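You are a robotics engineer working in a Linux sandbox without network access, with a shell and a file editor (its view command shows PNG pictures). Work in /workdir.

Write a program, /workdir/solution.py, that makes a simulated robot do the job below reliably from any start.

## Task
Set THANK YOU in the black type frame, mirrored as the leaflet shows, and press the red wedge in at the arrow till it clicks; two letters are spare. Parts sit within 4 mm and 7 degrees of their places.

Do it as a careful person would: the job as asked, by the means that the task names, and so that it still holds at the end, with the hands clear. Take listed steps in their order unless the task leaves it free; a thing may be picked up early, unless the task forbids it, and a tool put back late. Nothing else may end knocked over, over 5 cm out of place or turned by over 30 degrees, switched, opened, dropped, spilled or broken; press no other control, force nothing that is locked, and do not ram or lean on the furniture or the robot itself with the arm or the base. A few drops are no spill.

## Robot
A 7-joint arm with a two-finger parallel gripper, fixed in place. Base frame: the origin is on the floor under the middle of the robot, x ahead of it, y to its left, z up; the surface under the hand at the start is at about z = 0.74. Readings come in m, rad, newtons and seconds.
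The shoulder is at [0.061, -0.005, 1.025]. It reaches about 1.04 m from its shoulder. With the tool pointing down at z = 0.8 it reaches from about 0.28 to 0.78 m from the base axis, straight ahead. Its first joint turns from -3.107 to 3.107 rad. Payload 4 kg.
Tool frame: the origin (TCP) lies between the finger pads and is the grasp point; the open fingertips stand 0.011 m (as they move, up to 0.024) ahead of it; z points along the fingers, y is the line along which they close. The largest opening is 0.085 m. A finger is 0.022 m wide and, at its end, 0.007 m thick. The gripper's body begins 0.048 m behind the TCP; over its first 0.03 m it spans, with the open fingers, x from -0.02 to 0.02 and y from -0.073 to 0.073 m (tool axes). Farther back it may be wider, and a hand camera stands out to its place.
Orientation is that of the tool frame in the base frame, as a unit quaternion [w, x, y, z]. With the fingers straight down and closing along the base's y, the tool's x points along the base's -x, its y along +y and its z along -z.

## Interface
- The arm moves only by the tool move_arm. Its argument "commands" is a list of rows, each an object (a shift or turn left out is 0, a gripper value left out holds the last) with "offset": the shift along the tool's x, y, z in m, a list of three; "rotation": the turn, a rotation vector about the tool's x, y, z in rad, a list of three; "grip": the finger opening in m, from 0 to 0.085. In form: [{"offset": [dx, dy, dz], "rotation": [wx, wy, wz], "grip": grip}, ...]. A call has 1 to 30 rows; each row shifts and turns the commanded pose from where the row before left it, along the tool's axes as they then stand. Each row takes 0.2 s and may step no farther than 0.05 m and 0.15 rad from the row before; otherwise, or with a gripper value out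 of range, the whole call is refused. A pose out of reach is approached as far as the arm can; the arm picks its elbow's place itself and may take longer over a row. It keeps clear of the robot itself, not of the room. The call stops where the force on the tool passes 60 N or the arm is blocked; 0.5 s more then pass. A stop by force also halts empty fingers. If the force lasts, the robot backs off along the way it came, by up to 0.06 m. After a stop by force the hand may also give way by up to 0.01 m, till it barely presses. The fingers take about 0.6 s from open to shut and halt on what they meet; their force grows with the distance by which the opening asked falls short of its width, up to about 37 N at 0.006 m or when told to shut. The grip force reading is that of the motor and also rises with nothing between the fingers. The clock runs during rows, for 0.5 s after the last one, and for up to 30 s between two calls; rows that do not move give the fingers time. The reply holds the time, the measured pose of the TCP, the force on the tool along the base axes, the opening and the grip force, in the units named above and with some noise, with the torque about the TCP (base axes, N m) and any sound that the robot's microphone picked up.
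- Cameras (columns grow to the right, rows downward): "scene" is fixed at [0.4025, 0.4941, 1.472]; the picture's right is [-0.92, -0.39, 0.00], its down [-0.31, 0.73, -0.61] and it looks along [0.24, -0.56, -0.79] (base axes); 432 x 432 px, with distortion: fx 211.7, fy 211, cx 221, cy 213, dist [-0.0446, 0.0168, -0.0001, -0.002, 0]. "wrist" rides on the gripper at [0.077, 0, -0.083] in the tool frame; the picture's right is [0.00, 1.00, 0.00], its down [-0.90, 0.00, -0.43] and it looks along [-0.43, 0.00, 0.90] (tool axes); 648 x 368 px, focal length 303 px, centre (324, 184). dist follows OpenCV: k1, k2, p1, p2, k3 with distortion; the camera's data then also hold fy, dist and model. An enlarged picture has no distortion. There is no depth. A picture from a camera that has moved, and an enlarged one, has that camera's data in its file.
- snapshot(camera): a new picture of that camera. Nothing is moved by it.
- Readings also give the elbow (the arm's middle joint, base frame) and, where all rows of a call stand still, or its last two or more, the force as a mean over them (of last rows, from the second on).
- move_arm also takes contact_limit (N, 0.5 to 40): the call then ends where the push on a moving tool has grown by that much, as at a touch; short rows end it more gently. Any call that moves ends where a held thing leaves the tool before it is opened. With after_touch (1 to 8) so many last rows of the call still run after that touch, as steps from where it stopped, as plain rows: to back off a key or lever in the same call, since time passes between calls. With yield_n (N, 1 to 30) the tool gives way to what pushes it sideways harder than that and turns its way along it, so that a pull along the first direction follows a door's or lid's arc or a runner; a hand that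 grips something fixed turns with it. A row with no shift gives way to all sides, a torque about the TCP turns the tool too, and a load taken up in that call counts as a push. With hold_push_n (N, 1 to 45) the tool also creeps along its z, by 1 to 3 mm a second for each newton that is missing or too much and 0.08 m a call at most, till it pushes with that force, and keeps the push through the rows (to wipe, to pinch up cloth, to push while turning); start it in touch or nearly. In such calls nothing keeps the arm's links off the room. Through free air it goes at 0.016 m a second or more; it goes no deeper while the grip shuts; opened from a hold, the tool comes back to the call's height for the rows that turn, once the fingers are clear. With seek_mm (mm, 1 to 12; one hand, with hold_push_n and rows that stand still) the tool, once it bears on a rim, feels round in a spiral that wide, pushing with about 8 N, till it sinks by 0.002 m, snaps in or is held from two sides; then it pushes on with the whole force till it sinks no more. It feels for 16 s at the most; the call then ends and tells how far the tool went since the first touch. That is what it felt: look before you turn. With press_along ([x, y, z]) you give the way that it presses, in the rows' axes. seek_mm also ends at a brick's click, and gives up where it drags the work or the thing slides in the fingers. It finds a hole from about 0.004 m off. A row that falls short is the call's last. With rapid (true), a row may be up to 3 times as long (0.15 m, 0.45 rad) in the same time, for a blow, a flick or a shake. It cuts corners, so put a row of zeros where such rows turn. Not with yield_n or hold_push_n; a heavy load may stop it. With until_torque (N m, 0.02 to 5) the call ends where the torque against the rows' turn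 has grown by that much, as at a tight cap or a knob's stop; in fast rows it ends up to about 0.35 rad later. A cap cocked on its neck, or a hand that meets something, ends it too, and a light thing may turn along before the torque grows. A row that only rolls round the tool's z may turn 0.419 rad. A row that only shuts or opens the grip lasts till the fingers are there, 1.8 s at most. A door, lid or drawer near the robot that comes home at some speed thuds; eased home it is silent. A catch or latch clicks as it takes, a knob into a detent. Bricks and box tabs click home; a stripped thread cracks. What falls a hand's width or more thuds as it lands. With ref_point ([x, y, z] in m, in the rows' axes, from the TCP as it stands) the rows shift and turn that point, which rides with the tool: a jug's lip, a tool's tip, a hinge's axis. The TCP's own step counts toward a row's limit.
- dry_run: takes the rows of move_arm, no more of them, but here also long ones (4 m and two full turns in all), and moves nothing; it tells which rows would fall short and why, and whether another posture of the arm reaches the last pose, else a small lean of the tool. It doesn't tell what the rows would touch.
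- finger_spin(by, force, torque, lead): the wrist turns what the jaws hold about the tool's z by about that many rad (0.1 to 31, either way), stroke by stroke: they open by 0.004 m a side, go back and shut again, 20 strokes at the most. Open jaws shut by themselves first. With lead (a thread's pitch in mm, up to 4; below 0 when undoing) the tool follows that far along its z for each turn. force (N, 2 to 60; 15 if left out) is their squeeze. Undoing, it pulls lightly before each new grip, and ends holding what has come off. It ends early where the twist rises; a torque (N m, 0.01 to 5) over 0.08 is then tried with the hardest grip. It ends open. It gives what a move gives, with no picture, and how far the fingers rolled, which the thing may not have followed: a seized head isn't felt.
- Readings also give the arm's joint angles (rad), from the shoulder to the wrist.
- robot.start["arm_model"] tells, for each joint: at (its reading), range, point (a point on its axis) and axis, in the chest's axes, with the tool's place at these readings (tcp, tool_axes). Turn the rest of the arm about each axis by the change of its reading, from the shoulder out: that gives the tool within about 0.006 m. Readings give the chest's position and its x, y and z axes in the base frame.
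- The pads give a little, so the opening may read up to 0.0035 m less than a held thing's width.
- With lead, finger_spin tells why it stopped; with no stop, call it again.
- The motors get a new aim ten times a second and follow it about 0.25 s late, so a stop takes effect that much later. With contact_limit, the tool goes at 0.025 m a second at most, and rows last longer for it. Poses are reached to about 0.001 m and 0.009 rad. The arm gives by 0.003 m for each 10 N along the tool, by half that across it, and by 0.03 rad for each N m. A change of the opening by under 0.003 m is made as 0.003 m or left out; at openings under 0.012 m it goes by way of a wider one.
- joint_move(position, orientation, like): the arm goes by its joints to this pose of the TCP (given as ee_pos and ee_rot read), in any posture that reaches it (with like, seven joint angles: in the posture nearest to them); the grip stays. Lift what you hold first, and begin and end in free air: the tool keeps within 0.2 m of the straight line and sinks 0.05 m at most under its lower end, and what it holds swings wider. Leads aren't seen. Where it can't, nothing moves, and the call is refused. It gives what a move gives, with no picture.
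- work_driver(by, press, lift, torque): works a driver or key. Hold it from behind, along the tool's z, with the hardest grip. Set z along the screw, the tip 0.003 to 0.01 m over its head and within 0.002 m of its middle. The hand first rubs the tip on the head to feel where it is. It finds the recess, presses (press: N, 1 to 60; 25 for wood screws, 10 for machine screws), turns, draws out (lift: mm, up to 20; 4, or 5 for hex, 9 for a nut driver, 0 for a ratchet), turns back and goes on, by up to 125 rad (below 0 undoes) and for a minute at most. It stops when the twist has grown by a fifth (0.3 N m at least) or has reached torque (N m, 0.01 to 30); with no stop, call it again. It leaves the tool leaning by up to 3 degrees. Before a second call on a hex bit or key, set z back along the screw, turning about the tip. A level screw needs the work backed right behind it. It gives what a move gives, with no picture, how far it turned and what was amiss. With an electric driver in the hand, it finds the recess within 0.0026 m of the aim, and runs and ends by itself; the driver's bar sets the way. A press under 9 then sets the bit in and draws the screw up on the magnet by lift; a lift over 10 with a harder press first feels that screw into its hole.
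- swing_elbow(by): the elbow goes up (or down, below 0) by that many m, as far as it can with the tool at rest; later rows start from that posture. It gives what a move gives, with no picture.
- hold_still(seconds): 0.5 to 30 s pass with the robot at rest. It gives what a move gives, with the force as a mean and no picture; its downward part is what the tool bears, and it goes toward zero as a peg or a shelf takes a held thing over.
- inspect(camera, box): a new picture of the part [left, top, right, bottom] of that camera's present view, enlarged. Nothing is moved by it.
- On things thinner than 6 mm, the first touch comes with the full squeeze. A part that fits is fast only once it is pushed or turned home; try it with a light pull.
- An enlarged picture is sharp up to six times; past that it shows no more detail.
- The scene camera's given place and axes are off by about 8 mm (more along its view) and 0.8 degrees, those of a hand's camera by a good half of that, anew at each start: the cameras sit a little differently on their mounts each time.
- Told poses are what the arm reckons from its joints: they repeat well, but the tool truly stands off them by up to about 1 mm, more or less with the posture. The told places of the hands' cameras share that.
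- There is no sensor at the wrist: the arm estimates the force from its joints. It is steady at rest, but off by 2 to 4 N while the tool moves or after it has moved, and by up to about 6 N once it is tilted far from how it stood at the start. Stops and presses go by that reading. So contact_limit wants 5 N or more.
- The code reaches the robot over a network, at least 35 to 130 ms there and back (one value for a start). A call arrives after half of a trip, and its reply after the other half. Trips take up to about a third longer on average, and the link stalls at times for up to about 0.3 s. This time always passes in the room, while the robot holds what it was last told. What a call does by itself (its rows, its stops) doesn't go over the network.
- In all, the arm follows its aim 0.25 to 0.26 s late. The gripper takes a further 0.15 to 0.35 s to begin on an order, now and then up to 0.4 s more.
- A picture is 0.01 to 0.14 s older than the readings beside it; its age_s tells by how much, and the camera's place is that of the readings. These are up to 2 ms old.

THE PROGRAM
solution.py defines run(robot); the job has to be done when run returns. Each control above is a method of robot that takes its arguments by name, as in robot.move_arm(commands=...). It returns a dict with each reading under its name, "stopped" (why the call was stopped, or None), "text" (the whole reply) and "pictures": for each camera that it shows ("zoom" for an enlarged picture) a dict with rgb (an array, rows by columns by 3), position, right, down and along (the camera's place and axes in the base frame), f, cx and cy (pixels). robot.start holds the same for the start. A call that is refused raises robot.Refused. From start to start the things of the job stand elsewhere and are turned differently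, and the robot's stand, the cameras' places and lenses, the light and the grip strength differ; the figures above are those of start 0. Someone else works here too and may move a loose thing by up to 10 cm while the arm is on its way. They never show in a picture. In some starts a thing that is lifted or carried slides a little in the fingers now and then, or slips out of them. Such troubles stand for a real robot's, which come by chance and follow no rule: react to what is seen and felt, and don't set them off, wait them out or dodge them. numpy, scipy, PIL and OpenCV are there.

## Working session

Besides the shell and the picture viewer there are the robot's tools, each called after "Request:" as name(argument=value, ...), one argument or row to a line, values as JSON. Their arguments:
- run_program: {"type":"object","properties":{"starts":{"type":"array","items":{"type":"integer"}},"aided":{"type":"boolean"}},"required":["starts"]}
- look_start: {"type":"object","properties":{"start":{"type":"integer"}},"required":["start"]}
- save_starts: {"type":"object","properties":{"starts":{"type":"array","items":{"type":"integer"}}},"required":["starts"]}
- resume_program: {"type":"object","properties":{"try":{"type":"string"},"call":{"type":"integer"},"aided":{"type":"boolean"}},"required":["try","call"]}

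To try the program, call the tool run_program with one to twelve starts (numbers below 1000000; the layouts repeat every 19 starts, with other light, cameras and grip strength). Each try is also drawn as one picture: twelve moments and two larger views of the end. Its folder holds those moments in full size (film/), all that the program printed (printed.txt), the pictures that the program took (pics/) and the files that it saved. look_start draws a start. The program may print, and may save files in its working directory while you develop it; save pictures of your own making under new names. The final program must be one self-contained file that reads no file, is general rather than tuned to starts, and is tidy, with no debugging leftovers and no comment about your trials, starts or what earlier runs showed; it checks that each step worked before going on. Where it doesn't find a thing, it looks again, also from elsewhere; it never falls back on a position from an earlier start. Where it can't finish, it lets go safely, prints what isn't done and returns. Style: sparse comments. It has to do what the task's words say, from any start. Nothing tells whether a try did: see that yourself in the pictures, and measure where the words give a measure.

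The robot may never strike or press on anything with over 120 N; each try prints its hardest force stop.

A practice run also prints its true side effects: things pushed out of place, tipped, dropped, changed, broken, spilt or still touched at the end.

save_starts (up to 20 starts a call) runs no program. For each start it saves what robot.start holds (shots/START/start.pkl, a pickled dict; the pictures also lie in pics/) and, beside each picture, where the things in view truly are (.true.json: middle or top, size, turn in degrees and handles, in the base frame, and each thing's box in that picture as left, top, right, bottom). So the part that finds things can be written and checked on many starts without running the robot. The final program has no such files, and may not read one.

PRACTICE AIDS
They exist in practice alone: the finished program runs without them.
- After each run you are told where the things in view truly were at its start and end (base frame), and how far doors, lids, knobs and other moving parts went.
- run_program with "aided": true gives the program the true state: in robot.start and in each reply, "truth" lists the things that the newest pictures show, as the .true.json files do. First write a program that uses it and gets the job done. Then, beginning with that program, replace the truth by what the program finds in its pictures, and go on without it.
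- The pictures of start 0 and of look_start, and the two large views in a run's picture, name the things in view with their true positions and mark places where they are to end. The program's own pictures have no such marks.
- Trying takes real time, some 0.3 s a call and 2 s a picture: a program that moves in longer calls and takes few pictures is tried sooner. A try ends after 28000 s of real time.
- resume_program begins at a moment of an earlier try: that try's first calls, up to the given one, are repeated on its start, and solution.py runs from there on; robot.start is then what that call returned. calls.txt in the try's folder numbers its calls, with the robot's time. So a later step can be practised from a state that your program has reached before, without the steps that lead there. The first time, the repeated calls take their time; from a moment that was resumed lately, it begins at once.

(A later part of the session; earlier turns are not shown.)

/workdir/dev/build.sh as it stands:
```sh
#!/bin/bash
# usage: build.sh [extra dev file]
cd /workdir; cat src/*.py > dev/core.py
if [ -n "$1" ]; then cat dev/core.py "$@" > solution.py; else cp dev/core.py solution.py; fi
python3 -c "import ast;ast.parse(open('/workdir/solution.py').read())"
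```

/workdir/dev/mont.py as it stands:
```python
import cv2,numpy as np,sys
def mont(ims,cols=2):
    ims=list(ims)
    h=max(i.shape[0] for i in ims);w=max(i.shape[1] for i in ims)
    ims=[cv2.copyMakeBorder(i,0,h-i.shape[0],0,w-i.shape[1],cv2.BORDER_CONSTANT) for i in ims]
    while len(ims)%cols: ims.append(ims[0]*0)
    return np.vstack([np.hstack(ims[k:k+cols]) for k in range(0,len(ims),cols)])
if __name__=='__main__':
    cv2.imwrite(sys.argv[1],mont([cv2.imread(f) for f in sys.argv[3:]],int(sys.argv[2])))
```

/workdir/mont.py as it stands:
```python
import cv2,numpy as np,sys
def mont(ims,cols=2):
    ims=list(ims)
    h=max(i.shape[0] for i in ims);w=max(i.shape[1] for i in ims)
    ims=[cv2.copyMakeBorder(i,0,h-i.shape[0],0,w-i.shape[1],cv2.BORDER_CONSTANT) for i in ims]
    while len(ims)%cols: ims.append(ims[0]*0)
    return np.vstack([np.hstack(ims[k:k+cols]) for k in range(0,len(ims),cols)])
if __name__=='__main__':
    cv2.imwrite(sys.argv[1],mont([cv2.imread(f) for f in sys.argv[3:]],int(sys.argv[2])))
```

View /workdir/v/a.png

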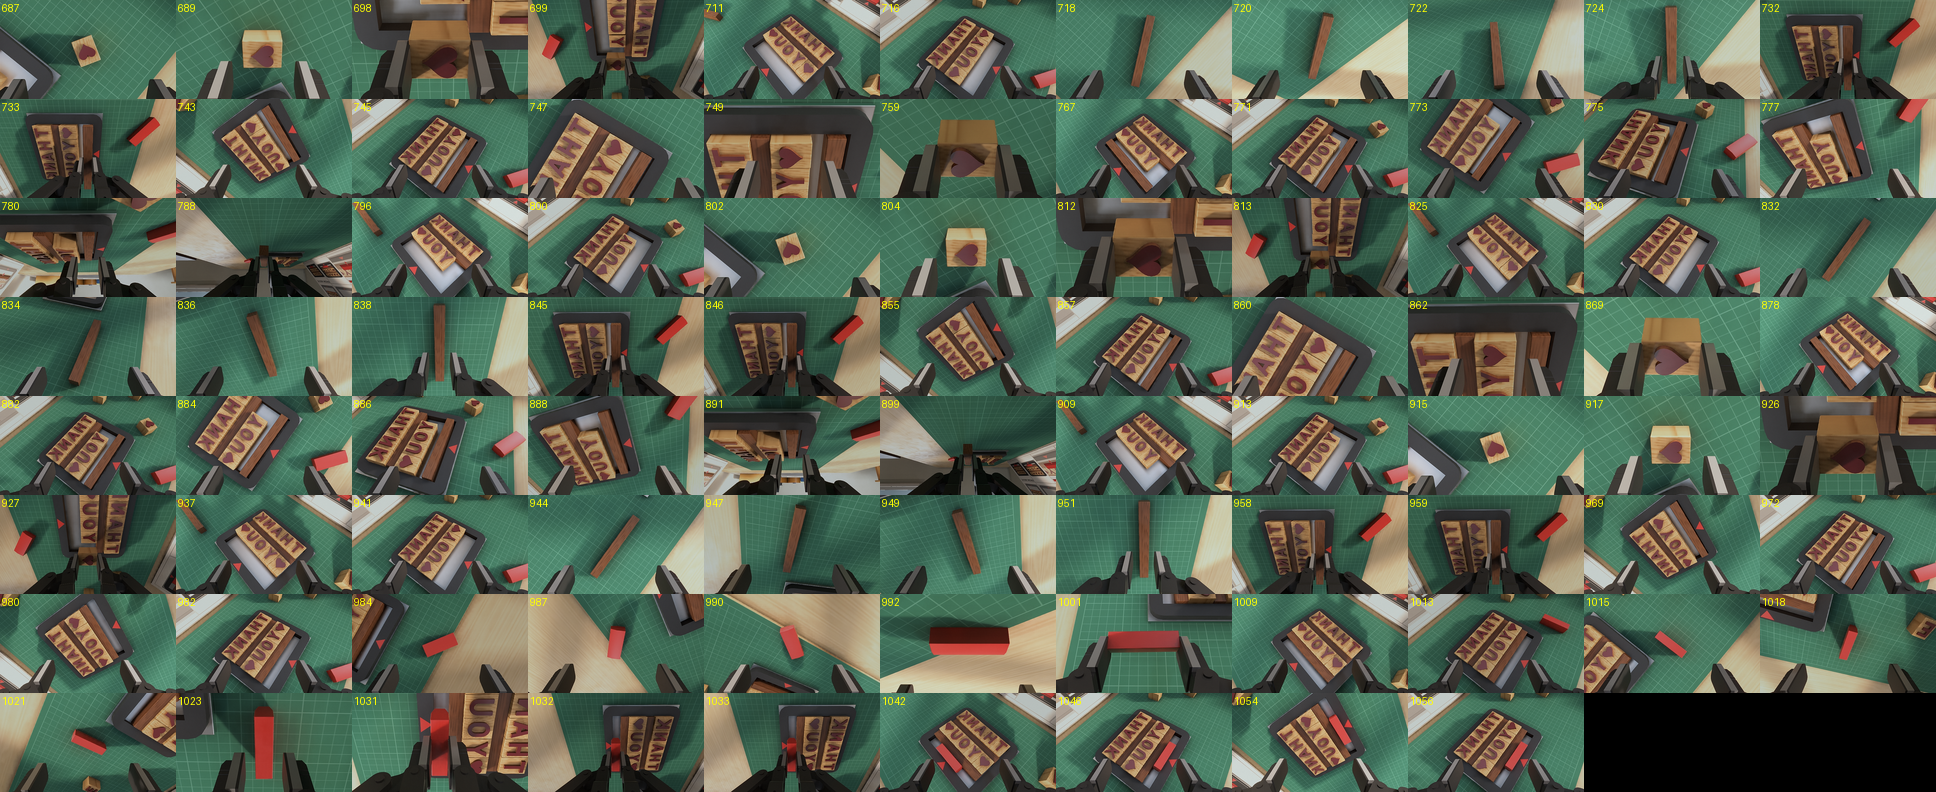

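View /workdir/v/b.png

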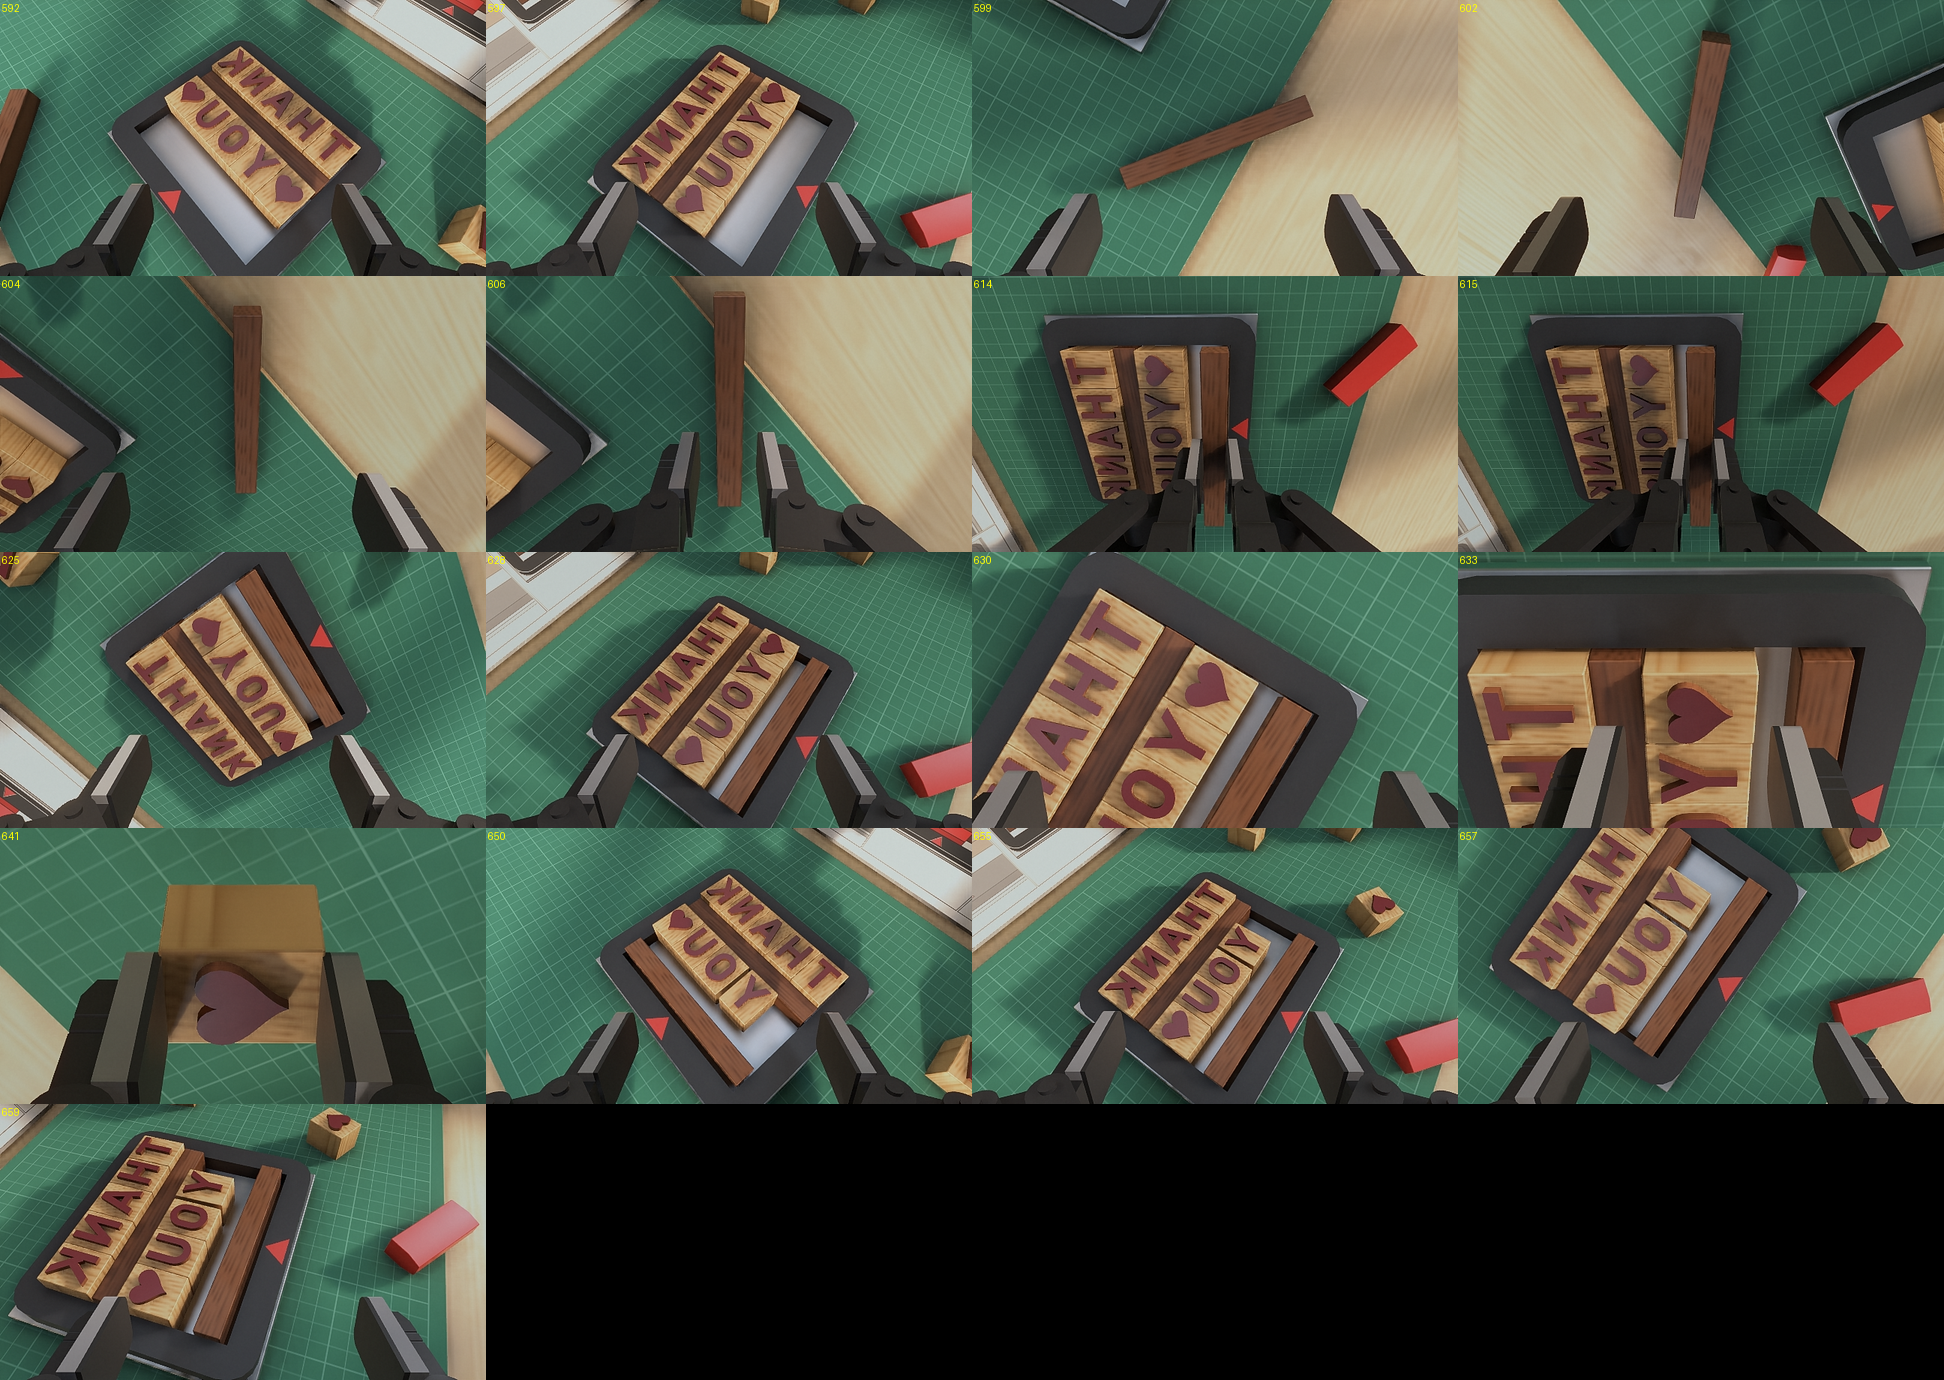

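```bash
cd /workdir && cp -r src src_bak_042 && dev/build.sh dev/debug.py && cat dev/debug.py | head -120; cat dev/sum.sh
```

```text
# ---- dev only
import pickle as _pk, time as _tm, traceback as _tb, os as _os
np.set_printoptions(suppress=True,linewidth=200,precision=2)
_L=open('log.txt','w'); _S={}; _views=[]; _n=[0]
def _log(*a): print(f"[{_n[0]}]",*a,file=_L,flush=True)
def _kind(n): return 'bar' if 'bar' in n else 'wedge' if 'wedge' in n else 'heart' if 'heart' in n else n.split()[1].upper() if 'letter' in n else n
def _fmt(p):
    if p is None: return 'None'
    return f"{p.kind}@{p.centre*1000} top{top_side(p.T).astype(int)} yaw{np.degrees(heading(p.T[:3,0])):.0f} tilt{np.degrees(np.arccos(abs(p.T[2,:3]).max().clip(0,1))):.0f} s{p.score:.2f}"
def _wrap(cls,name,after=None):
    f=getattr(cls,name)
    def g(self,*a,**k):
        t=_tm.process_time()
        try: r=f(self,*a,**k)
        except Exception as e:
            if not getattr(e,'_seen',0): _log('  EXC',name,repr(e)[8:60],*(((self.arm.at-self.arm.aim)[:3,3]*1000,self.arm.reply['wrist_force'],round(self.arm.gap*1000,1),self.arm.reply['grasp_force']) if hasattr(self,'arm') else ())); e._seen=1
            raise
        s=after(self,r,*a,**k) if after else ''
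        if s is not None: _log(name,s,f'({_tm.process_time()-t:.1f}s)')
        return r
    setattr(cls,name,g)
_wrap(Bench,'calibrate',lambda s,r:f"frame {s.frame[:3,3]*1000} yaw {np.degrees(heading(s.frame[:3,0])):.2f} lens {(s.lens-LENS)[:3,3]*1000} bal {s.balance}")
_wrap(Bench,'map_bench',lambda s,r,v:f"mat {s.mat[:3,3]*1000} yaw {np.degrees(heading(s.mat[:3,0])):.2f} leaf {corners(s.leaflet[0])[[0,4]].ravel()*1000}")
_wrap(Bench,'survey',lambda s,r,a:' '.join(f'{p.kind}{p.score:.2f}' for p in s.parts)+f' suspects {[(round(float(a),2),b.round(2).tolist()[:2]) for a,b in s.suspects]}')
_wrap(Bench,'examine',lambda s,r,p,k=None:f"{k and k.kind} {p.round(3)} -> {_fmt(r[0])} nv{len(r[1])}")
_wrap(Bench,'track_frame',lambda s,r,v:f"moved {r*1000:.1f} {s.frame[:2,3]*1000} {np.degrees(heading(s.frame[:3,0])):.2f}" if r>.001 else None)
_wrap(Handler,'take',lambda s,r,p,v,g:f"{_fmt(p)} ang {np.degrees(hand_angles(g.T)).round()} w{g.width*1000:.0f} o{g.opening*1000:.0f} gap{s.arm.gap*1000:.1f} strain{s.arm.strain(g.T):.2f}")
_wrap(Handler,'put_down',lambda s,r,p:_fmt(r))
_wrap(Handler,'recover'); _wrap(Setter,'close_up',lambda s,r,p:p.kind); _wrap(Setter,'press_wedge',lambda s,r,p:str(r))
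_wrap(Setter,'review',lambda s,r:' | '.join(_short(s,p) for p in s.parts if s.over_frame(p.centre)))
def _short(s,p):
    if p.slot:
        d,a=s.misfit(p,p.slot)
        if abs(d[:2]).max()<.0012 and abs(d[2])<.002 and a<.03 and p.score>.5: return p.kind[:2]
        return f"{p.kind[:2]} d({' '.join(f'{v:.1f}' for v in d*1000)}) a{np.degrees(a):.0f} s{p.score:.2f}"
    return 'STRAY '+_fmt(p)
_wrap(Bench,'feel_height',lambda s,r,p:f'{r*1000:.2f}'); _wrap(Setter,'step',lambda s,r:None); _wrap(Setter,'fill',lambda s,r,sl:None)
_cl=Handler.check_load
def _check(self):
    before=self.load[1]; _cl(self); after=self.load[1]
    if after is not before: _log('  load CHANGED',(after-before)[:3,3]*1000,np.degrees(rotvec(after@inv(before))).round(1))
Handler.check_load=_check
_j=judge
def judge(*a,**k):
    _S['judged']=_j(*a,**k); return _S['judged']
_dv=Bench.develop
def _develop(self,*a):
    v=_S['view']=_dv(self,*a); _views.append((_n[0],a[0]['rgb'],v.f,v.centre,v.tool,self.lens,a[2],self.balance,self.frame,self.mat,[tuple(b) for b in self.leaflet],[(p.kind,p.T,p.slot is not None) for p in self.parts],self.load)); return v
Bench.develop=_develop
class _R:
    def __init__(s,r): s.r=r; s.start=r.start; s.Refused=r.Refused
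    def __getattr__(s,n):
        def f(**k):
            _n[0]+=1; o=getattr(s.r,n)(**k)
            if n not in('snapshot','inspect'):
                snd=[l for l in o['text'].split('\n') if any(w in l for w in('sound','click','thud','heard'))]
                if o['stopped'] or snd: _log('  !!',n,(o['stopped'] or '')[:50],[l[-120:] for l in snd],o['ee_pos'],o['wrist_force'])
            return o
        return f
_mv=Arm.move
def _move(self,*g,**k):
    r=_mv(self,*g,**k); b=_S.get('b')
    if g and b and b.frame is not None and k.get('step',1)<=.004:
        q=carry(inv(b.frame),self.at[:3,3]+self.at[:3,2]*tip_length(self.gap))
        _log('     tip',q*1000,'err',(self.at-g[-1])[:3,3]@b.frame[:3,:3]*1000,'F',np.array(self.reply['wrist_force'])@b.frame[:3,:3])
    return r
Arm.move=_move
_in=Bench.__init__
def _init(self,r): _in(self,r); _S['b']=self
Bench.__init__=_init
_run=run
def run(robot):
    try: _run(_R(robot))
    finally:
        _pk.dump(_views,open('views.pkl','wb'))
_pr=print
def print(*a,**k):
    if k: _pr(*a,**k)
    else: _log('PRINT',*a); (None if str(a[0]).startswith('Trying') else _pr(*a))
_rp=Arm.unwind
def _unwind(self):
    g=self.aim; _log('  short by',np.array(apart(self.at,g)).round(3),'q',np.array(self.reply['joint angles']),'goal',g[:3,3],np.degrees(hand_angles(g)).round(),'at',np.degrees(hand_angles(self.at)).round(),np.array(self.posture(g)[:4])); _rp(self); _log('  unwound',np.array(self.reply['joint angles']),self.at[:3,3])
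Arm.unwind=_unwind
_wrap(Handler,'slide',lambda s,r,p,sh:'shove '+_fmt(p)+f' shift {sh.shift*1000} top {sh.by_top}')
_ro=Bench.route
def _route(self,goal):
    try: return _ro(self,goal)
    except Trouble:
        _log('  NOWAY',[(X[:3,3],np.degrees(hand_angles(X)).round(),round(clearance(self.moving_solid(X),self.things())*1000)) for X in (self.arm.aim,goal)]); raise
Bench.route=_route
#!/bin/bash
# usage: sum.sh runprefix  -> troubles per run
for d in /workdir/runs/$1_*; do echo "== $(basename $d) $(grep -o 'feel_height [0-9.]*' $d/log.txt | head -1) calls $(wc -l < $d/calls.txt)"; grep "DROP\|shove\|EXC\|PRINT [^T]\|unwound\|survey\|CHANGED\|track_frame\|thud\|short by" $d/log.txt | grep -v "^\[[0-9]\{1,2\}\] survey" | cut -c1-${2:-130} | head -${3:-14}; done
```

Request:
run_program(
  starts=[207,200,204,206],
  aided=true,
)

```text
start 207: the program ran to its end; ended at 1475 s after 716 calls; force stops 0; side effects: none; picture: runs/043_start207/film.png
truly, at the start (base frame, m): letter t type block middle [0.725, -0.211, 0.762], turned 3.0 degrees; letter h type block middle [0.758, -0.054, 0.762], turned 179.0 degrees; letter a type block middle [0.72, -0.337, 0.762], turned 4.0 degrees; letter n type block middle [0.802, 0.267, 0.755], turned 80.0 degrees; letter k type block middle [0.761, 0.153, 0.762], turned 159.0 degrees; heart type block middle [0.754, -0.099, 0.762], turned -14.0 degrees; letter y type block middle [0.732, 0.094, 0.762], turned -123.0 degrees; letter o type block middle [0.662, -0.264, 0.762], turned 140.0 degrees; letter u type block middle [0.674, 0.292, 0.762], turned 65.0 degrees; heart type block middle [0.6, 0.09, 0.762], turned 148.0 degrees; spacing bar middle [0.476, 0.07, 0.758], turned 51.0 degrees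; spacing bar middle [0.468, -0.213, 0.758], turned -147.0 degrees; red locking wedge middle [0.466, -0.079, 0.757], turned 51.0 degrees; letter e type block middle [0.605, -0.25, 0.762], turned -94.0 degrees; letter v type block middle [0.68, -0.18, 0.762], turned -85.0 degrees; black type frame middle [0.615, -0.035, 0.758], turned -90.0 degrees
truly, at the end (base frame, m): letter t type block middle [0.652, -0.082, 0.767], turned -90.0 degrees; letter h type block middle [0.652, -0.058, 0.767], turned 90.0 degrees; letter a type block middle [0.652, -0.034, 0.767], turned -90.0 degrees; letter n type block middle [0.652, -0.01, 0.767], turned -90.0 degrees; letter k type block middle [0.652, 0.014, 0.767], turned -90.0 degrees; heart type block middle [0.608, -0.082, 0.767], turned -90.0 degrees; letter y type block middle [0.608, -0.058, 0.767], turned -90.0 degrees; letter o type block middle [0.608, -0.034, 0.767], turned 90.0 degrees; letter u type block middle [0.608, -0.01, 0.767], turned -90.0 degrees; heart type block middle [0.608, 0.014, 0.767], turned -90.0 degrees; spacing bar middle [0.586, -0.035, 0.763], turned 90.0 degrees; spacing bar middle [0.63, -0.034, 0.763], turned -90.0 degrees; red locking wedge middle [0.571, -0.035, 0.766], turned -89.0 degrees; black type frame middle [0.615, -0.035, 0.758], turned -90.0 degrees; green project board middle [0.615, -0.035, 0.745], turned -90.0 degrees; letter v type block middle [0.68, -0.18, 0.762], turned -85.0 degrees
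THANK YOU is set and the wedge has clicked in.

start 200: the program ran to its end; ended at 891 s after 552 calls; force stops 0; side effects: none; picture: runs/043_start200/film.png
truly, at the start (base frame, m): letter t type block middle [0.605, -0.28, 0.762], turned -86.0 degrees; letter h type block middle [0.745, 0.054, 0.762], turned 179.0 degrees; letter a type block middle [0.711, -0.435, 0.762], turned -13.0 degrees; letter n type block middle [0.605, 0.209, 0.762], turned 96.0 degrees; letter k type block middle [0.748, -0.173, 0.762], turned -77.0 degrees; heart type block middle [0.734, -0.097, 0.762], turned 22.0 degrees; letter y type block middle [0.674, 0.073, 0.762], turned 112.0 degrees; letter o type block middle [0.709, -0.507, 0.762], turned -116.0 degrees; letter u type block middle [0.731, 0.115, 0.762], turned 4.0 degrees; heart type block middle [0.74, -0.007, 0.762], turned -18.0 degrees; spacing bar middle [0.502, 0.156, 0.758], turned -107.0 degrees; spacing bar middle [0.475, -0.37, 0.758], turned -65.0 degrees; red locking wedge middle [0.444, -0.053, 0.747], turned -90.0 degrees; black type frame middle [0.615, -0.135, 0.758], turned -90.0 degrees; green project board middle [0.615, -0.135, 0.745], turned -90.0 degrees
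truly, at the end (base frame, m): letter t type block middle [0.652, -0.182, 0.767], turned -90.0 degrees; letter h type block middle [0.652, -0.158, 0.767], turned 90.0 degrees; letter a type block middle [0.652, -0.134, 0.767], turned -90.0 degrees; letter n type block middle [0.652, -0.11, 0.767], turned 90.0 degrees; letter k type block middle [0.652, -0.086, 0.767], turned -90.0 degrees; heart type block middle [0.608, -0.183, 0.767], turned -90.0 degrees; letter y type block middle [0.608, -0.158, 0.767], turned -90.0 degrees; letter o type block middle [0.608, -0.134, 0.767], turned 90.0 degrees; letter u type block middle [0.608, -0.11, 0.767], turned -90.0 degrees; heart type block middle [0.608, -0.086, 0.767], turned -90.0 degrees; spacing bar middle [0.586, -0.135, 0.763], turned -90.0 degrees; spacing bar middle [0.63, -0.135, 0.763], turned -90.0 degrees; red locking wedge middle [0.571, -0.135, 0.766], turned -90.0 degrees; black type frame middle [0.615, -0.135, 0.758], turned -90.0 degrees; green project board middle [0.615, -0.135, 0.745], turned -90.0 degrees; letter v type block middle [0.68, -0.28, 0.762], turned -85.0 degrees
THANK YOU is set and the wedge has clicked in.

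start 204: the program ran to its end; ended at 900 s after 516 calls; force stops 0; side effects: none; picture: runs/043_start204/film.png
truly, at the start (base frame, m): letter t type block middle [0.726, -0.152, 0.762], turned -1.0 degrees; letter h type block middle [0.755, 0.115, 0.762], turned -88.0 degrees; letter a type block middle [0.71, -0.349, 0.762], turned 157.0 degrees; letter n type block middle [0.754, 0.263, 0.762], turned 41.0 degrees; letter k type block middle [0.749, 0.04, 0.762], turned 139.0 degrees; heart type block middle [0.733, -0.247, 0.762], turned 76.0 degrees; letter y type block middle [0.631, 0.161, 0.762], turned 46.0 degrees; letter o type block middle [0.645, -0.383, 0.762], turned -57.0 degrees; letter u type block middle [0.575, 0.226, 0.762], turned 110.0 degrees; heart type block middle [0.626, 0.083, 0.762], turned -36.0 degrees; spacing bar middle [0.454, 0.19, 0.758], turned 2.0 degrees; spacing bar middle [0.481, -0.191, 0.758], turned -99.0 degrees; red locking wedge middle [0.501, 0.085, 0.757], turned -168.0 degrees; black type frame middle [0.615, -0.035, 0.758], turned -90.0 degrees; green project board middle [0.615, -0.035, 0.745], turned -90.0 degrees; letter v type block middle [0.68, -0.18, 0.762], turned -85.0 degrees
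truly, at the end (base frame, m): letter t type block middle [0.652, -0.082, 0.767], turned -90.0 degrees; letter h type block middle [0.652, -0.058, 0.767], turned -90.0 degrees; letter a type block middle [0.652, -0.034, 0.767], turned -90.0 degrees; letter n type block middle [0.652, -0.01, 0.767], turned -90.0 degrees; letter k type block middle [0.652, 0.014, 0.767], turned -90.0 degrees; heart type block middle [0.608, -0.082, 0.767], turned -90.0 degrees; letter y type block middle [0.608, -0.058, 0.767], turned -90.0 degrees; letter o type block middle [0.608, -0.034, 0.767], turned -90.0 degrees; letter u type block middle [0.608, -0.01, 0.767], turned -90.0 degrees; heart type block middle [0.608, 0.014, 0.767], turned -90.0 degrees; spacing bar middle [0.63, -0.034, 0.763], turned 90.0 degrees; spacing bar middle [0.586, -0.034, 0.763], turned -90.0 degrees; red locking wedge middle [0.571, -0.035, 0.766], turned 90.0 degrees; black type frame middle [0.615, -0.035, 0.758], turned -90.0 degrees; green project board middle [0.615, -0.035, 0.745], turned -90.0 degrees; letter v type block middle [0.68, -0.18, 0.762], turned -85.0 degrees
THANK YOU is set and the wedge has clicked in.

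start 206: the program ran to its end; ended at 849 s after 512 calls; force stops 0; side effects: none; picture: runs/043_start206/film.png
truly, at the start (base frame, m): letter t type block middle [0.677, -0.014, 0.762], turned -2.0 degrees; letter h type block middle [0.749, -0.002, 0.762], turned -58.0 degrees; letter a type block middle [0.753, -0.433, 0.762], turned -129.0 degrees; letter n type block middle [0.733, 0.104, 0.762], turned 4.0 degrees; letter k type block middle [0.728, -0.285, 0.762], turned 164.0 degrees; heart type block middle [0.664, -0.347, 0.762], turned 172.0 degrees; letter y type block middle [0.731, -0.108, 0.762], turned 140.0 degrees; letter o type block middle [0.708, -0.494, 0.762], turned -92.0 degrees; letter u type block middle [0.587, 0.241, 0.762], turned 72.0 degrees; heart type block middle [0.747, 0.052, 0.762], turned 164.0 degrees; spacing bar middle [0.476, 0.111, 0.758], turned 148.0 degrees; spacing bar middle [0.5, -0.265, 0.758], turned 158.0 degrees; red locking wedge middle [0.465, -0.034, 0.757], turned 155.0 degrees; black type frame middle [0.615, -0.135, 0.758], turned -90.0 degrees; green project board middle [0.615, -0.135, 0.745], turned -90.0 degrees
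truly, at the end (base frame, m): letter t type block middle [0.652, -0.182, 0.767], turned -90.0 degrees; letter h type block middle [0.652, -0.158, 0.767], turned -90.0 degrees; letter a type block middle [0.652, -0.134, 0.767], turned -90.0 degrees; letter n type block middle [0.652, -0.11, 0.767], turned 90.0 degrees; letter k type block middle [0.652, -0.086, 0.767], turned -90.0 degrees; heart type block middle [0.608, -0.183, 0.767], turned -90.0 degrees; letter y type block middle [0.608, -0.158, 0.767], turned -90.0 degrees; letter o type block middle [0.608, -0.134, 0.767], turned 90.0 degrees; letter u type block middle [0.608, -0.11, 0.767], turned -90.0 degrees; heart type block middle [0.608, -0.086, 0.767], turned -90.0 degrees; spacing bar middle [0.63, -0.134, 0.763], turned 90.0 degrees; spacing bar middle [0.586, -0.134, 0.763], turned 90.0 degrees; red locking wedge middle [0.571, -0.135, 0.766], turned -90.0 degrees; black type frame middle [0.615, -0.135, 0.758], turned -90.0 degrees; green project board middle [0.615, -0.135, 0.745], turned -90.0 degrees; letter v type block middle [0.68, -0.28, 0.762], turned -85.0 degrees
THANK YOU is set and the wedge has clicked in.
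```

```bash
cd /workdir && dev/sum.sh 043 200 20; grep -E "review|examine|take" runs/043_start207/log.txt | tail -32 | cut -c1-260
```

```text
== 043_start200 feel_height 755.02 calls 552
[226]   load CHANGED [-0.28 -0.08  3.1 ] [ 0.  -1.2 -0. ]
[318]   load CHANGED [-2.4   0.01  6.14] [-0.  -2.7  0. ]
[454]   EXC take 'the fingers missed wedge') [0. 0. 0.] [-1.0, -0.8, 0.3] 12.8 1.1
[479]   load CHANGED [-2.12  0.05  3.4 ] [-0.  -2.9 -0. ]
[506]   load CHANGED [-1.36  0.    3.16] [ 0. -2. -0.]
== 043_start204 feel_height 755.82 calls 516
== 043_start206 feel_height 754.02 calls 512
== 043_start207 feel_height 754.82 calls 716
[67] track_frame moved 1.1 [616.46 -34.35] -89.73 (0.0s)
[146] track_frame moved 1.1 [615.41 -34.18] -89.95 (1.1s)
[194] track_frame moved 1.1 [616.2 -34.3] -90.09 (0.0s)
[209] track_frame moved 1.1 [615.42 -33.5 ] -90.08 (1.0s)
[246] track_frame moved 1.1 [616.56 -34.3 ] -89.97 (0.0s)
[260] track_frame moved 1.3 [615.63 -33.46] -90.04 (0.6s)
[271]   load CHANGED [ 1.   -0.43 -1.01] [-0.  -2.7  0. ]
[281] track_frame moved 1.2 [616.71 -32.88] -89.73 (0.8s)
[296] track_frame moved 1.4 [616.11 -34.09] -89.81 (0.0s)
[315]   EXC take 'T is no longer where it was') [1.39 0.73 0.86] [-1.6, 1.4, -1.7] 41.5 0.1
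[332]   EXC take 'T is no longer where it was') [0.6  0.32 1.56] [1.2, -0.3, -2.0] 40.9 0.0
[349]   EXC take 'T is no longer where it was') [1.08 1.41 2.76] [0.4, -0.4, 1.3] 41.5 0.1
[367] slide shove T@[ 724.06 -159.65  759.82] top[0 0 1] yaw3 tilt0 s0.89 shift [-2.46 49.94 -0.  ] top False (0.0s)
[389] track_frame moved 1.2 [616.04 -34.69] -89.81 (0.0s)
[453] track_frame moved 1.5 [616.22 -34.17] -90.08 (0.4s)
[468] track_frame moved 1.0 [615.57 -33.39] -90.04 (0.7s)
[472]   EXC take 'U is no longer where it was') [-1.43  0.08 -1.64] [0.5, 0.9, -0.7] 40.9 0.2
[478] track_frame moved 1.3 [616.86 -33.39] -89.75 (1.0s)
[493] track_frame moved 1.2 [615.87 -34.07] -89.67 (0.4s)
[520] track_frame moved 1.0 [616.44 -33.81] -89.74 (0.0s)
[441] examine heart [0.6  0.09 0.76] -> heart@[600.54  91.86 759.82] top[0 0 1] yaw148 tilt0 s0.93 nv1 (0.9s)
[449] take heart@[600.54  91.72 759.82] top[0 0 1] yaw148 tilt0 s0.93 ang [-32.  -0.   0.] w30 o41 gap30.1 strain0.00 (0.1s)
[468] review K | N | A | H | T | ba | he (3.4s)
[470] examine U [0.68 0.29 0.76] -> U@[674.83 292.32 759.82] top[0 0 1] yaw65 tilt0 s0.91 nv1 (0.6s)
[472]   EXC take 'U is no longer where it was') [-1.43  0.08 -1.64] [0.5, 0.9, -0.7] 40.9 0.2
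[478] review K | N | A | H | T | ba | he (4.5s)
[482] examine U [0.61 0.23 0.76] -> U@[609.95 231.55 759.82] top[0 0 1] yaw63 tilt0 s0.91 nv1 (0.8s)
[490] take U@[609.9  230.29 759.82] top[0 0 1] yaw62 tilt0 s0.91 ang [63. -0.  0.] w30 o41 gap30.1 strain0.00 (0.2s)
[506] review K | N | A | H | T | ba | he | U (4.4s)
[509] examine O [ 0.66 -0.27  0.76] -> O@[ 663.85 -262.55  759.82] top[0 0 1] yaw140 tilt0 s0.88 nv1 (0.8s)
[517] take O@[ 663.05 -263.63  759.82] top[0 0 1] yaw140 tilt0 s0.88 ang [-40.  -0.   0.] w30 o41 gap30.1 strain0.00 (0.2s)
[532] review K | N | A | H | T | ba | he | U | O (5.0s)
[534] examine Y [0.73 0.09 0.76] -> Y@[732.61  95.13 759.82] top[0 0 1] yaw-123 tilt0 s0.90 nv1 (0.9s)
[542] take Y@[733.45  94.78 759.82] top[0 0 1] yaw-122 tilt0 s0.90 ang [-123.    0.    0.] w30 o41 gap30.1 strain0.34 (0.2s)
[557] review K | N | A | H | T | ba | he | U | O | Y (5.4s)
[560] examine heart [ 0.76 -0.1   0.76] -> heart@[755.17 -97.66 759.82] top[0 0 1] yaw-14 tilt0 s0.90 nv1 (1.0s)
[569] take heart@[755.   -98.3  759.82] top[0 0 1] yaw-14 tilt0 s0.90 ang [-14.   9.  -0.] w30 o41 gap30.1 strain0.00 (0.2s)
[585] review K | N | A | H | T | ba | he | U | O | Y (5.5s)
[587] examine heart [ 0.54 -0.15  0.76] -> heart@[ 541.67 -153.48  759.82] top[0 0 1] yaw60 tilt0 s0.92 nv1 (0.9s)
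[594] take heart@[ 542.37 -154.19  759.82] top[0 0 1] yaw60 tilt0 s0.92 ang [-120.    0.   -0.] w30 o41 gap30.1 strain0.00 (0.2s)
[612] review K | N | A | H | T | ba d(0.0 1.4 -0.0) a0 s0.88 | he | U | O | Y | he (5.6s)
[619] examine bar [0.48 0.07 0.76] -> bar@[476.8   71.35 757.82] top[0 0 1] yaw-129 tilt0 s0.61 nv3 (9.7s)
[626] take bar@[476.69  71.17 757.81] top[0 0 1] yaw-129 tilt0 s0.61 ang [-129.   -0.    0.] w14 o25 gap13.9 strain0.33 (0.3s)
[640] review K | N | A | H | T | ba | he | U | O | Y | he | ba d(0.3 -12.0 0.0) a0 s0.92 (5.8s)
[649] review K | N | A | H | T | ba | he | U | O | Y | he | ba (5.1s)
[656] examine wedge [ 0.47 -0.08  0.76] -> wedge@[466.85 -78.01 756.2 ] top[ 0 -1  0] yaw-128 tilt2 s0.72 nv3 (7.7s)
[662] take wedge@[466.88 -78.11 756.81] top[ 0 -1  0] yaw-128 tilt0 s0.72 ang [-38. -35.   0.] w56 o67 gap56.1 strain0.00 (0.3s)
[677] review K | N | A | H | T | ba d(0.0 1.4 -0.0) a0 s0.87 | he | U | O | Y | he | ba (5.9s)
[685] examine wedge [ 0.54 -0.15  0.76] -> wedge@[ 543.12 -153.83  762.52] top[0 0 1] yaw-179 tilt3 s0.60 nv3 (31.3s)
[693] take wedge@[ 542.69 -154.64  760.83] top[0 0 1] yaw-179 tilt0 s0.60 ang [ 1.  0. -3.] w14 o25 gap13.9 strain0.00 (0.2s)
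[708] review K | N | A | H | T | ba d(0.1 1.4 -0.0) a0 s0.80 | he | U | O | Y | he | ba | we d(0.2 -0.7 1.6) a2 s0.75 (4.1s)
[716] review K | N | A | H | T | ba | he | U | O | Y | he | ba | we (7.0s)
```

```bash
cd /workdir && sed -n '/^\[30[0-9]\]/,/^\[39[0-9]\]/p' runs/043_start207/log.txt | grep -v tip | cut -c1-200; cat dev/t_m.py; cat runs/042_start207/pics/625_zoom.json; grep -B3 -A8 "missed" runs/043_start200/log.txt | cut -c1-220
```

```text
[309] review K | N | A | H (3.4s)
[312] examine T [ 0.73 -0.21  0.76] -> T@[ 726.71 -209.53  759.82] top[0 0 1] yaw3 tilt0 s0.90 nv1 (0.7s)
[315]   EXC take 'T is no longer where it was') [1.39 0.73 0.86] [-1.6, 1.4, -1.7] 41.5 0.1
[315] PRINT Trying again: T is no longer where it was
[317] recover  (0.0s)
[324] review K | N | A | H (3.4s)
[329] examine T [ 0.73 -0.21  0.76] -> T@[ 726.5  -209.52  759.82] top[0 0 1] yaw3 tilt0 s0.91 nv1 (0.7s)
[332]   EXC take 'T is no longer where it was') [0.6  0.32 1.56] [1.2, -0.3, -2.0] 40.9 0.0
[332] PRINT Trying again: T is no longer where it was
[334] recover  (0.0s)
[341] review K | N | A | H (3.6s)
[346] examine T [ 0.73 -0.21  0.76] -> T@[ 726.42 -209.41  759.82] top[0 0 1] yaw3 tilt0 s0.90 nv1 (0.8s)
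[349]   EXC take 'T is no longer where it was') [1.08 1.41 2.76] [0.4, -0.4, 1.3] 41.5 0.1
[349] PRINT Trying again: T is no longer where it was
[351] recover  (0.0s)
[358] review K | N | A | H (3.5s)
[363] examine T [ 0.73 -0.21  0.76] -> T@[ 726.53 -209.59  759.82] top[0 0 1] yaw3 tilt0 s0.89 nv1 (0.8s)
[367] slide shove T@[ 724.06 -159.65  759.82] top[0 0 1] yaw3 tilt0 s0.89 shift [-2.46 49.94 -0.  ] top False (0.0s)
[374] review K | N | A | H (2.6s)
[377] examine T [ 0.72 -0.16  0.76] -> T@[ 723.44 -154.74  759.82] top[0 0 1] yaw4 tilt0 s0.89 nv1 (0.6s)
[386] take T@[ 723.53 -155.29  761.04] top[0 0 1] yaw4 tilt3 s0.89 ang [ 4. -0.  0.] w30 o41 gap30.1 strain0.34 (0.1s)
[389] track_frame moved 1.2 [616.04 -34.69] -89.81 (0.0s)
from vs import *
import sys
ims=[]
for a in sys.argv[1:]:
    run,ns=a.split(':'); V=load(run)
    for n in ns.split(','):
        k=min(V,key=lambda k:abs(k-int(n))); ims.append(cv2.resize(draw(V[k],[],s=1),(648,368)))
ims+= [np.zeros_like(ims[0])]*(len(ims)%2)
cv2.imwrite('/workdir/v/t.png',np.vstack([np.hstack(ims[k:k+2]) for k in range(0,len(ims),2)]))
{"position": [0.5746, -0.0983, 0.9332], "right": [-0.8355, 0.5495, -0.0027], "down": [0.4962, 0.7566, 0.4259], "along": [0.2361, 0.3545, -0.9047], "f": 363.2, "cx": 322.2, "cy": 183.2, "age_s": 0.025}[439] review K | N | A | H | T | ba | he | U | O | Y | he | ba (5.0s)
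[447] examine wedge [ 0.44 -0.05  0.75] -> wedge@[443.77 -52.79 747.02] top[0 1 0] yaw-90 tilt0 s0.83 nv3 (1.9s)
[454]   !! move_arm stopped in row 5: the held thing left the tool; th [] [0.4405, -0.0532, 0.7778] [-1.0, -0.8, 0.3]
[454]   EXC take 'the fingers missed wedge') [0. 0. 0.] [-1.0, -0.8, 0.3] 12.8 1.1
[454] PRINT Trying again: the fingers missed wedge
[456] recover  (0.0s)
[460] review K | N | A | H | T | ba d(0.0 1.2 0.0) a0 s0.80 | he | U | O | Y | he | ba (3.8s)
[468] examine wedge [ 0.44 -0.05  0.75] -> wedge@[440.38 -52.62 747.02] top[0 1 0] yaw-90 tilt0 s0.75 nv3 (4.0s)
[477] take wedge@[440.28 -52.61 747.02] top[0 1 0] yaw-90 tilt0 s0.75 ang [ 0. -0.  0.] w56 o67 gap56.0 strain0.31 (0.2s)
[479]   load CHANGED [-2.12  0.05  3.4 ] [-0.  -2.9 -0. ]
[484] put_down wedge@[564.8  -13.92 757.14] top[0 1 0] yaw0 tilt1 s0.00 (0.1s)
[489] review K | N | A | H | T | ba d(0.1 1.2 0.0) a0 s0.80 | he | U | O | Y | he | ba (5.3s)
[496] examine wedge [ 0.56 -0.01  0.76] -> wedge@[564.73 -12.47 757.02] top[0 1 0] yaw0 tilt1 s0.80 nv3 (4.3s)
```

```bash
cd /workdir/dev && cat vs.py; python3 t_m.py 043_start207:312,315,332,349
```

```text
import sys,pickle,numpy as np,cv2
sys.path.insert(0,'/workdir/dev'); sys.path.insert(0,'/workdir')
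from core import *
from mont import mont
np.set_printoptions(suppress=True,linewidth=200,precision=2)
def load(run):
    out={}
    for n,rgb,f,c,tool,lens,gap,bal,frame,mat,leaf,parts,ld in pickle.load(open(f'/workdir/runs/{run}/views.pkl','rb')):
        v=View(dict(rgb=rgb,f=f,cx=c[0],cy=c[1]),tool,lens,gap,bal)
        v.n,v.frame,v.mat,v.load,v.lens,v.gap=n,frame,mat,ld,lens,gap
        v.leaflet=[Box(*b) for b in leaf]
        v.parts=[Part(k,T) for k,T,s in parts]
        out.setdefault(n,v)
    return out
def draw(v,items,s=2,blockers=(),reach=None):
    im=cv2.resize(v.rgb.astype(np.uint8)[...,::-1],None,fx=s,fy=s,interpolation=cv2.INTER_CUBIC).copy()
    for kind,T in items:
        m=match_edges(v,kind,T,(reach or 1)*MM,blockers)
        for p in v.project(m.point): cv2.circle(im,tuple(((p+.5)*s-.5).round().astype(int)),1,(0,255,255),-1)
        if reach:
            for p,st in zip(v.project(m.point+m.normal*m.miss[:,None]),m.strength): cv2.circle(im,tuple(((p+.5)*s-.5).round().astype(int)),1,(255,0,255) if st>.5 else (255,128,0),-1)
    cv2.putText(im,str(v.n),(5,20),0,.7,(0,0,255),2)
    return im
import json,glob
def fake(v,cls=Bench):
    b=cls.__new__(cls); b.frame,b.mat,b.leaflet,b.parts,b.suspects,b.load,b.lens,b.balance=v.frame,v.mat,list(v.leaflet),list(v.parts),[],v.load,v.lens,v.balance
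    b.dismissed=[]; b.setbacks=0; b.dice=np.random.default_rng(0)
    return b
def survey_views(V): return [v for v in V.values() if v.frame is not None][:6]
```

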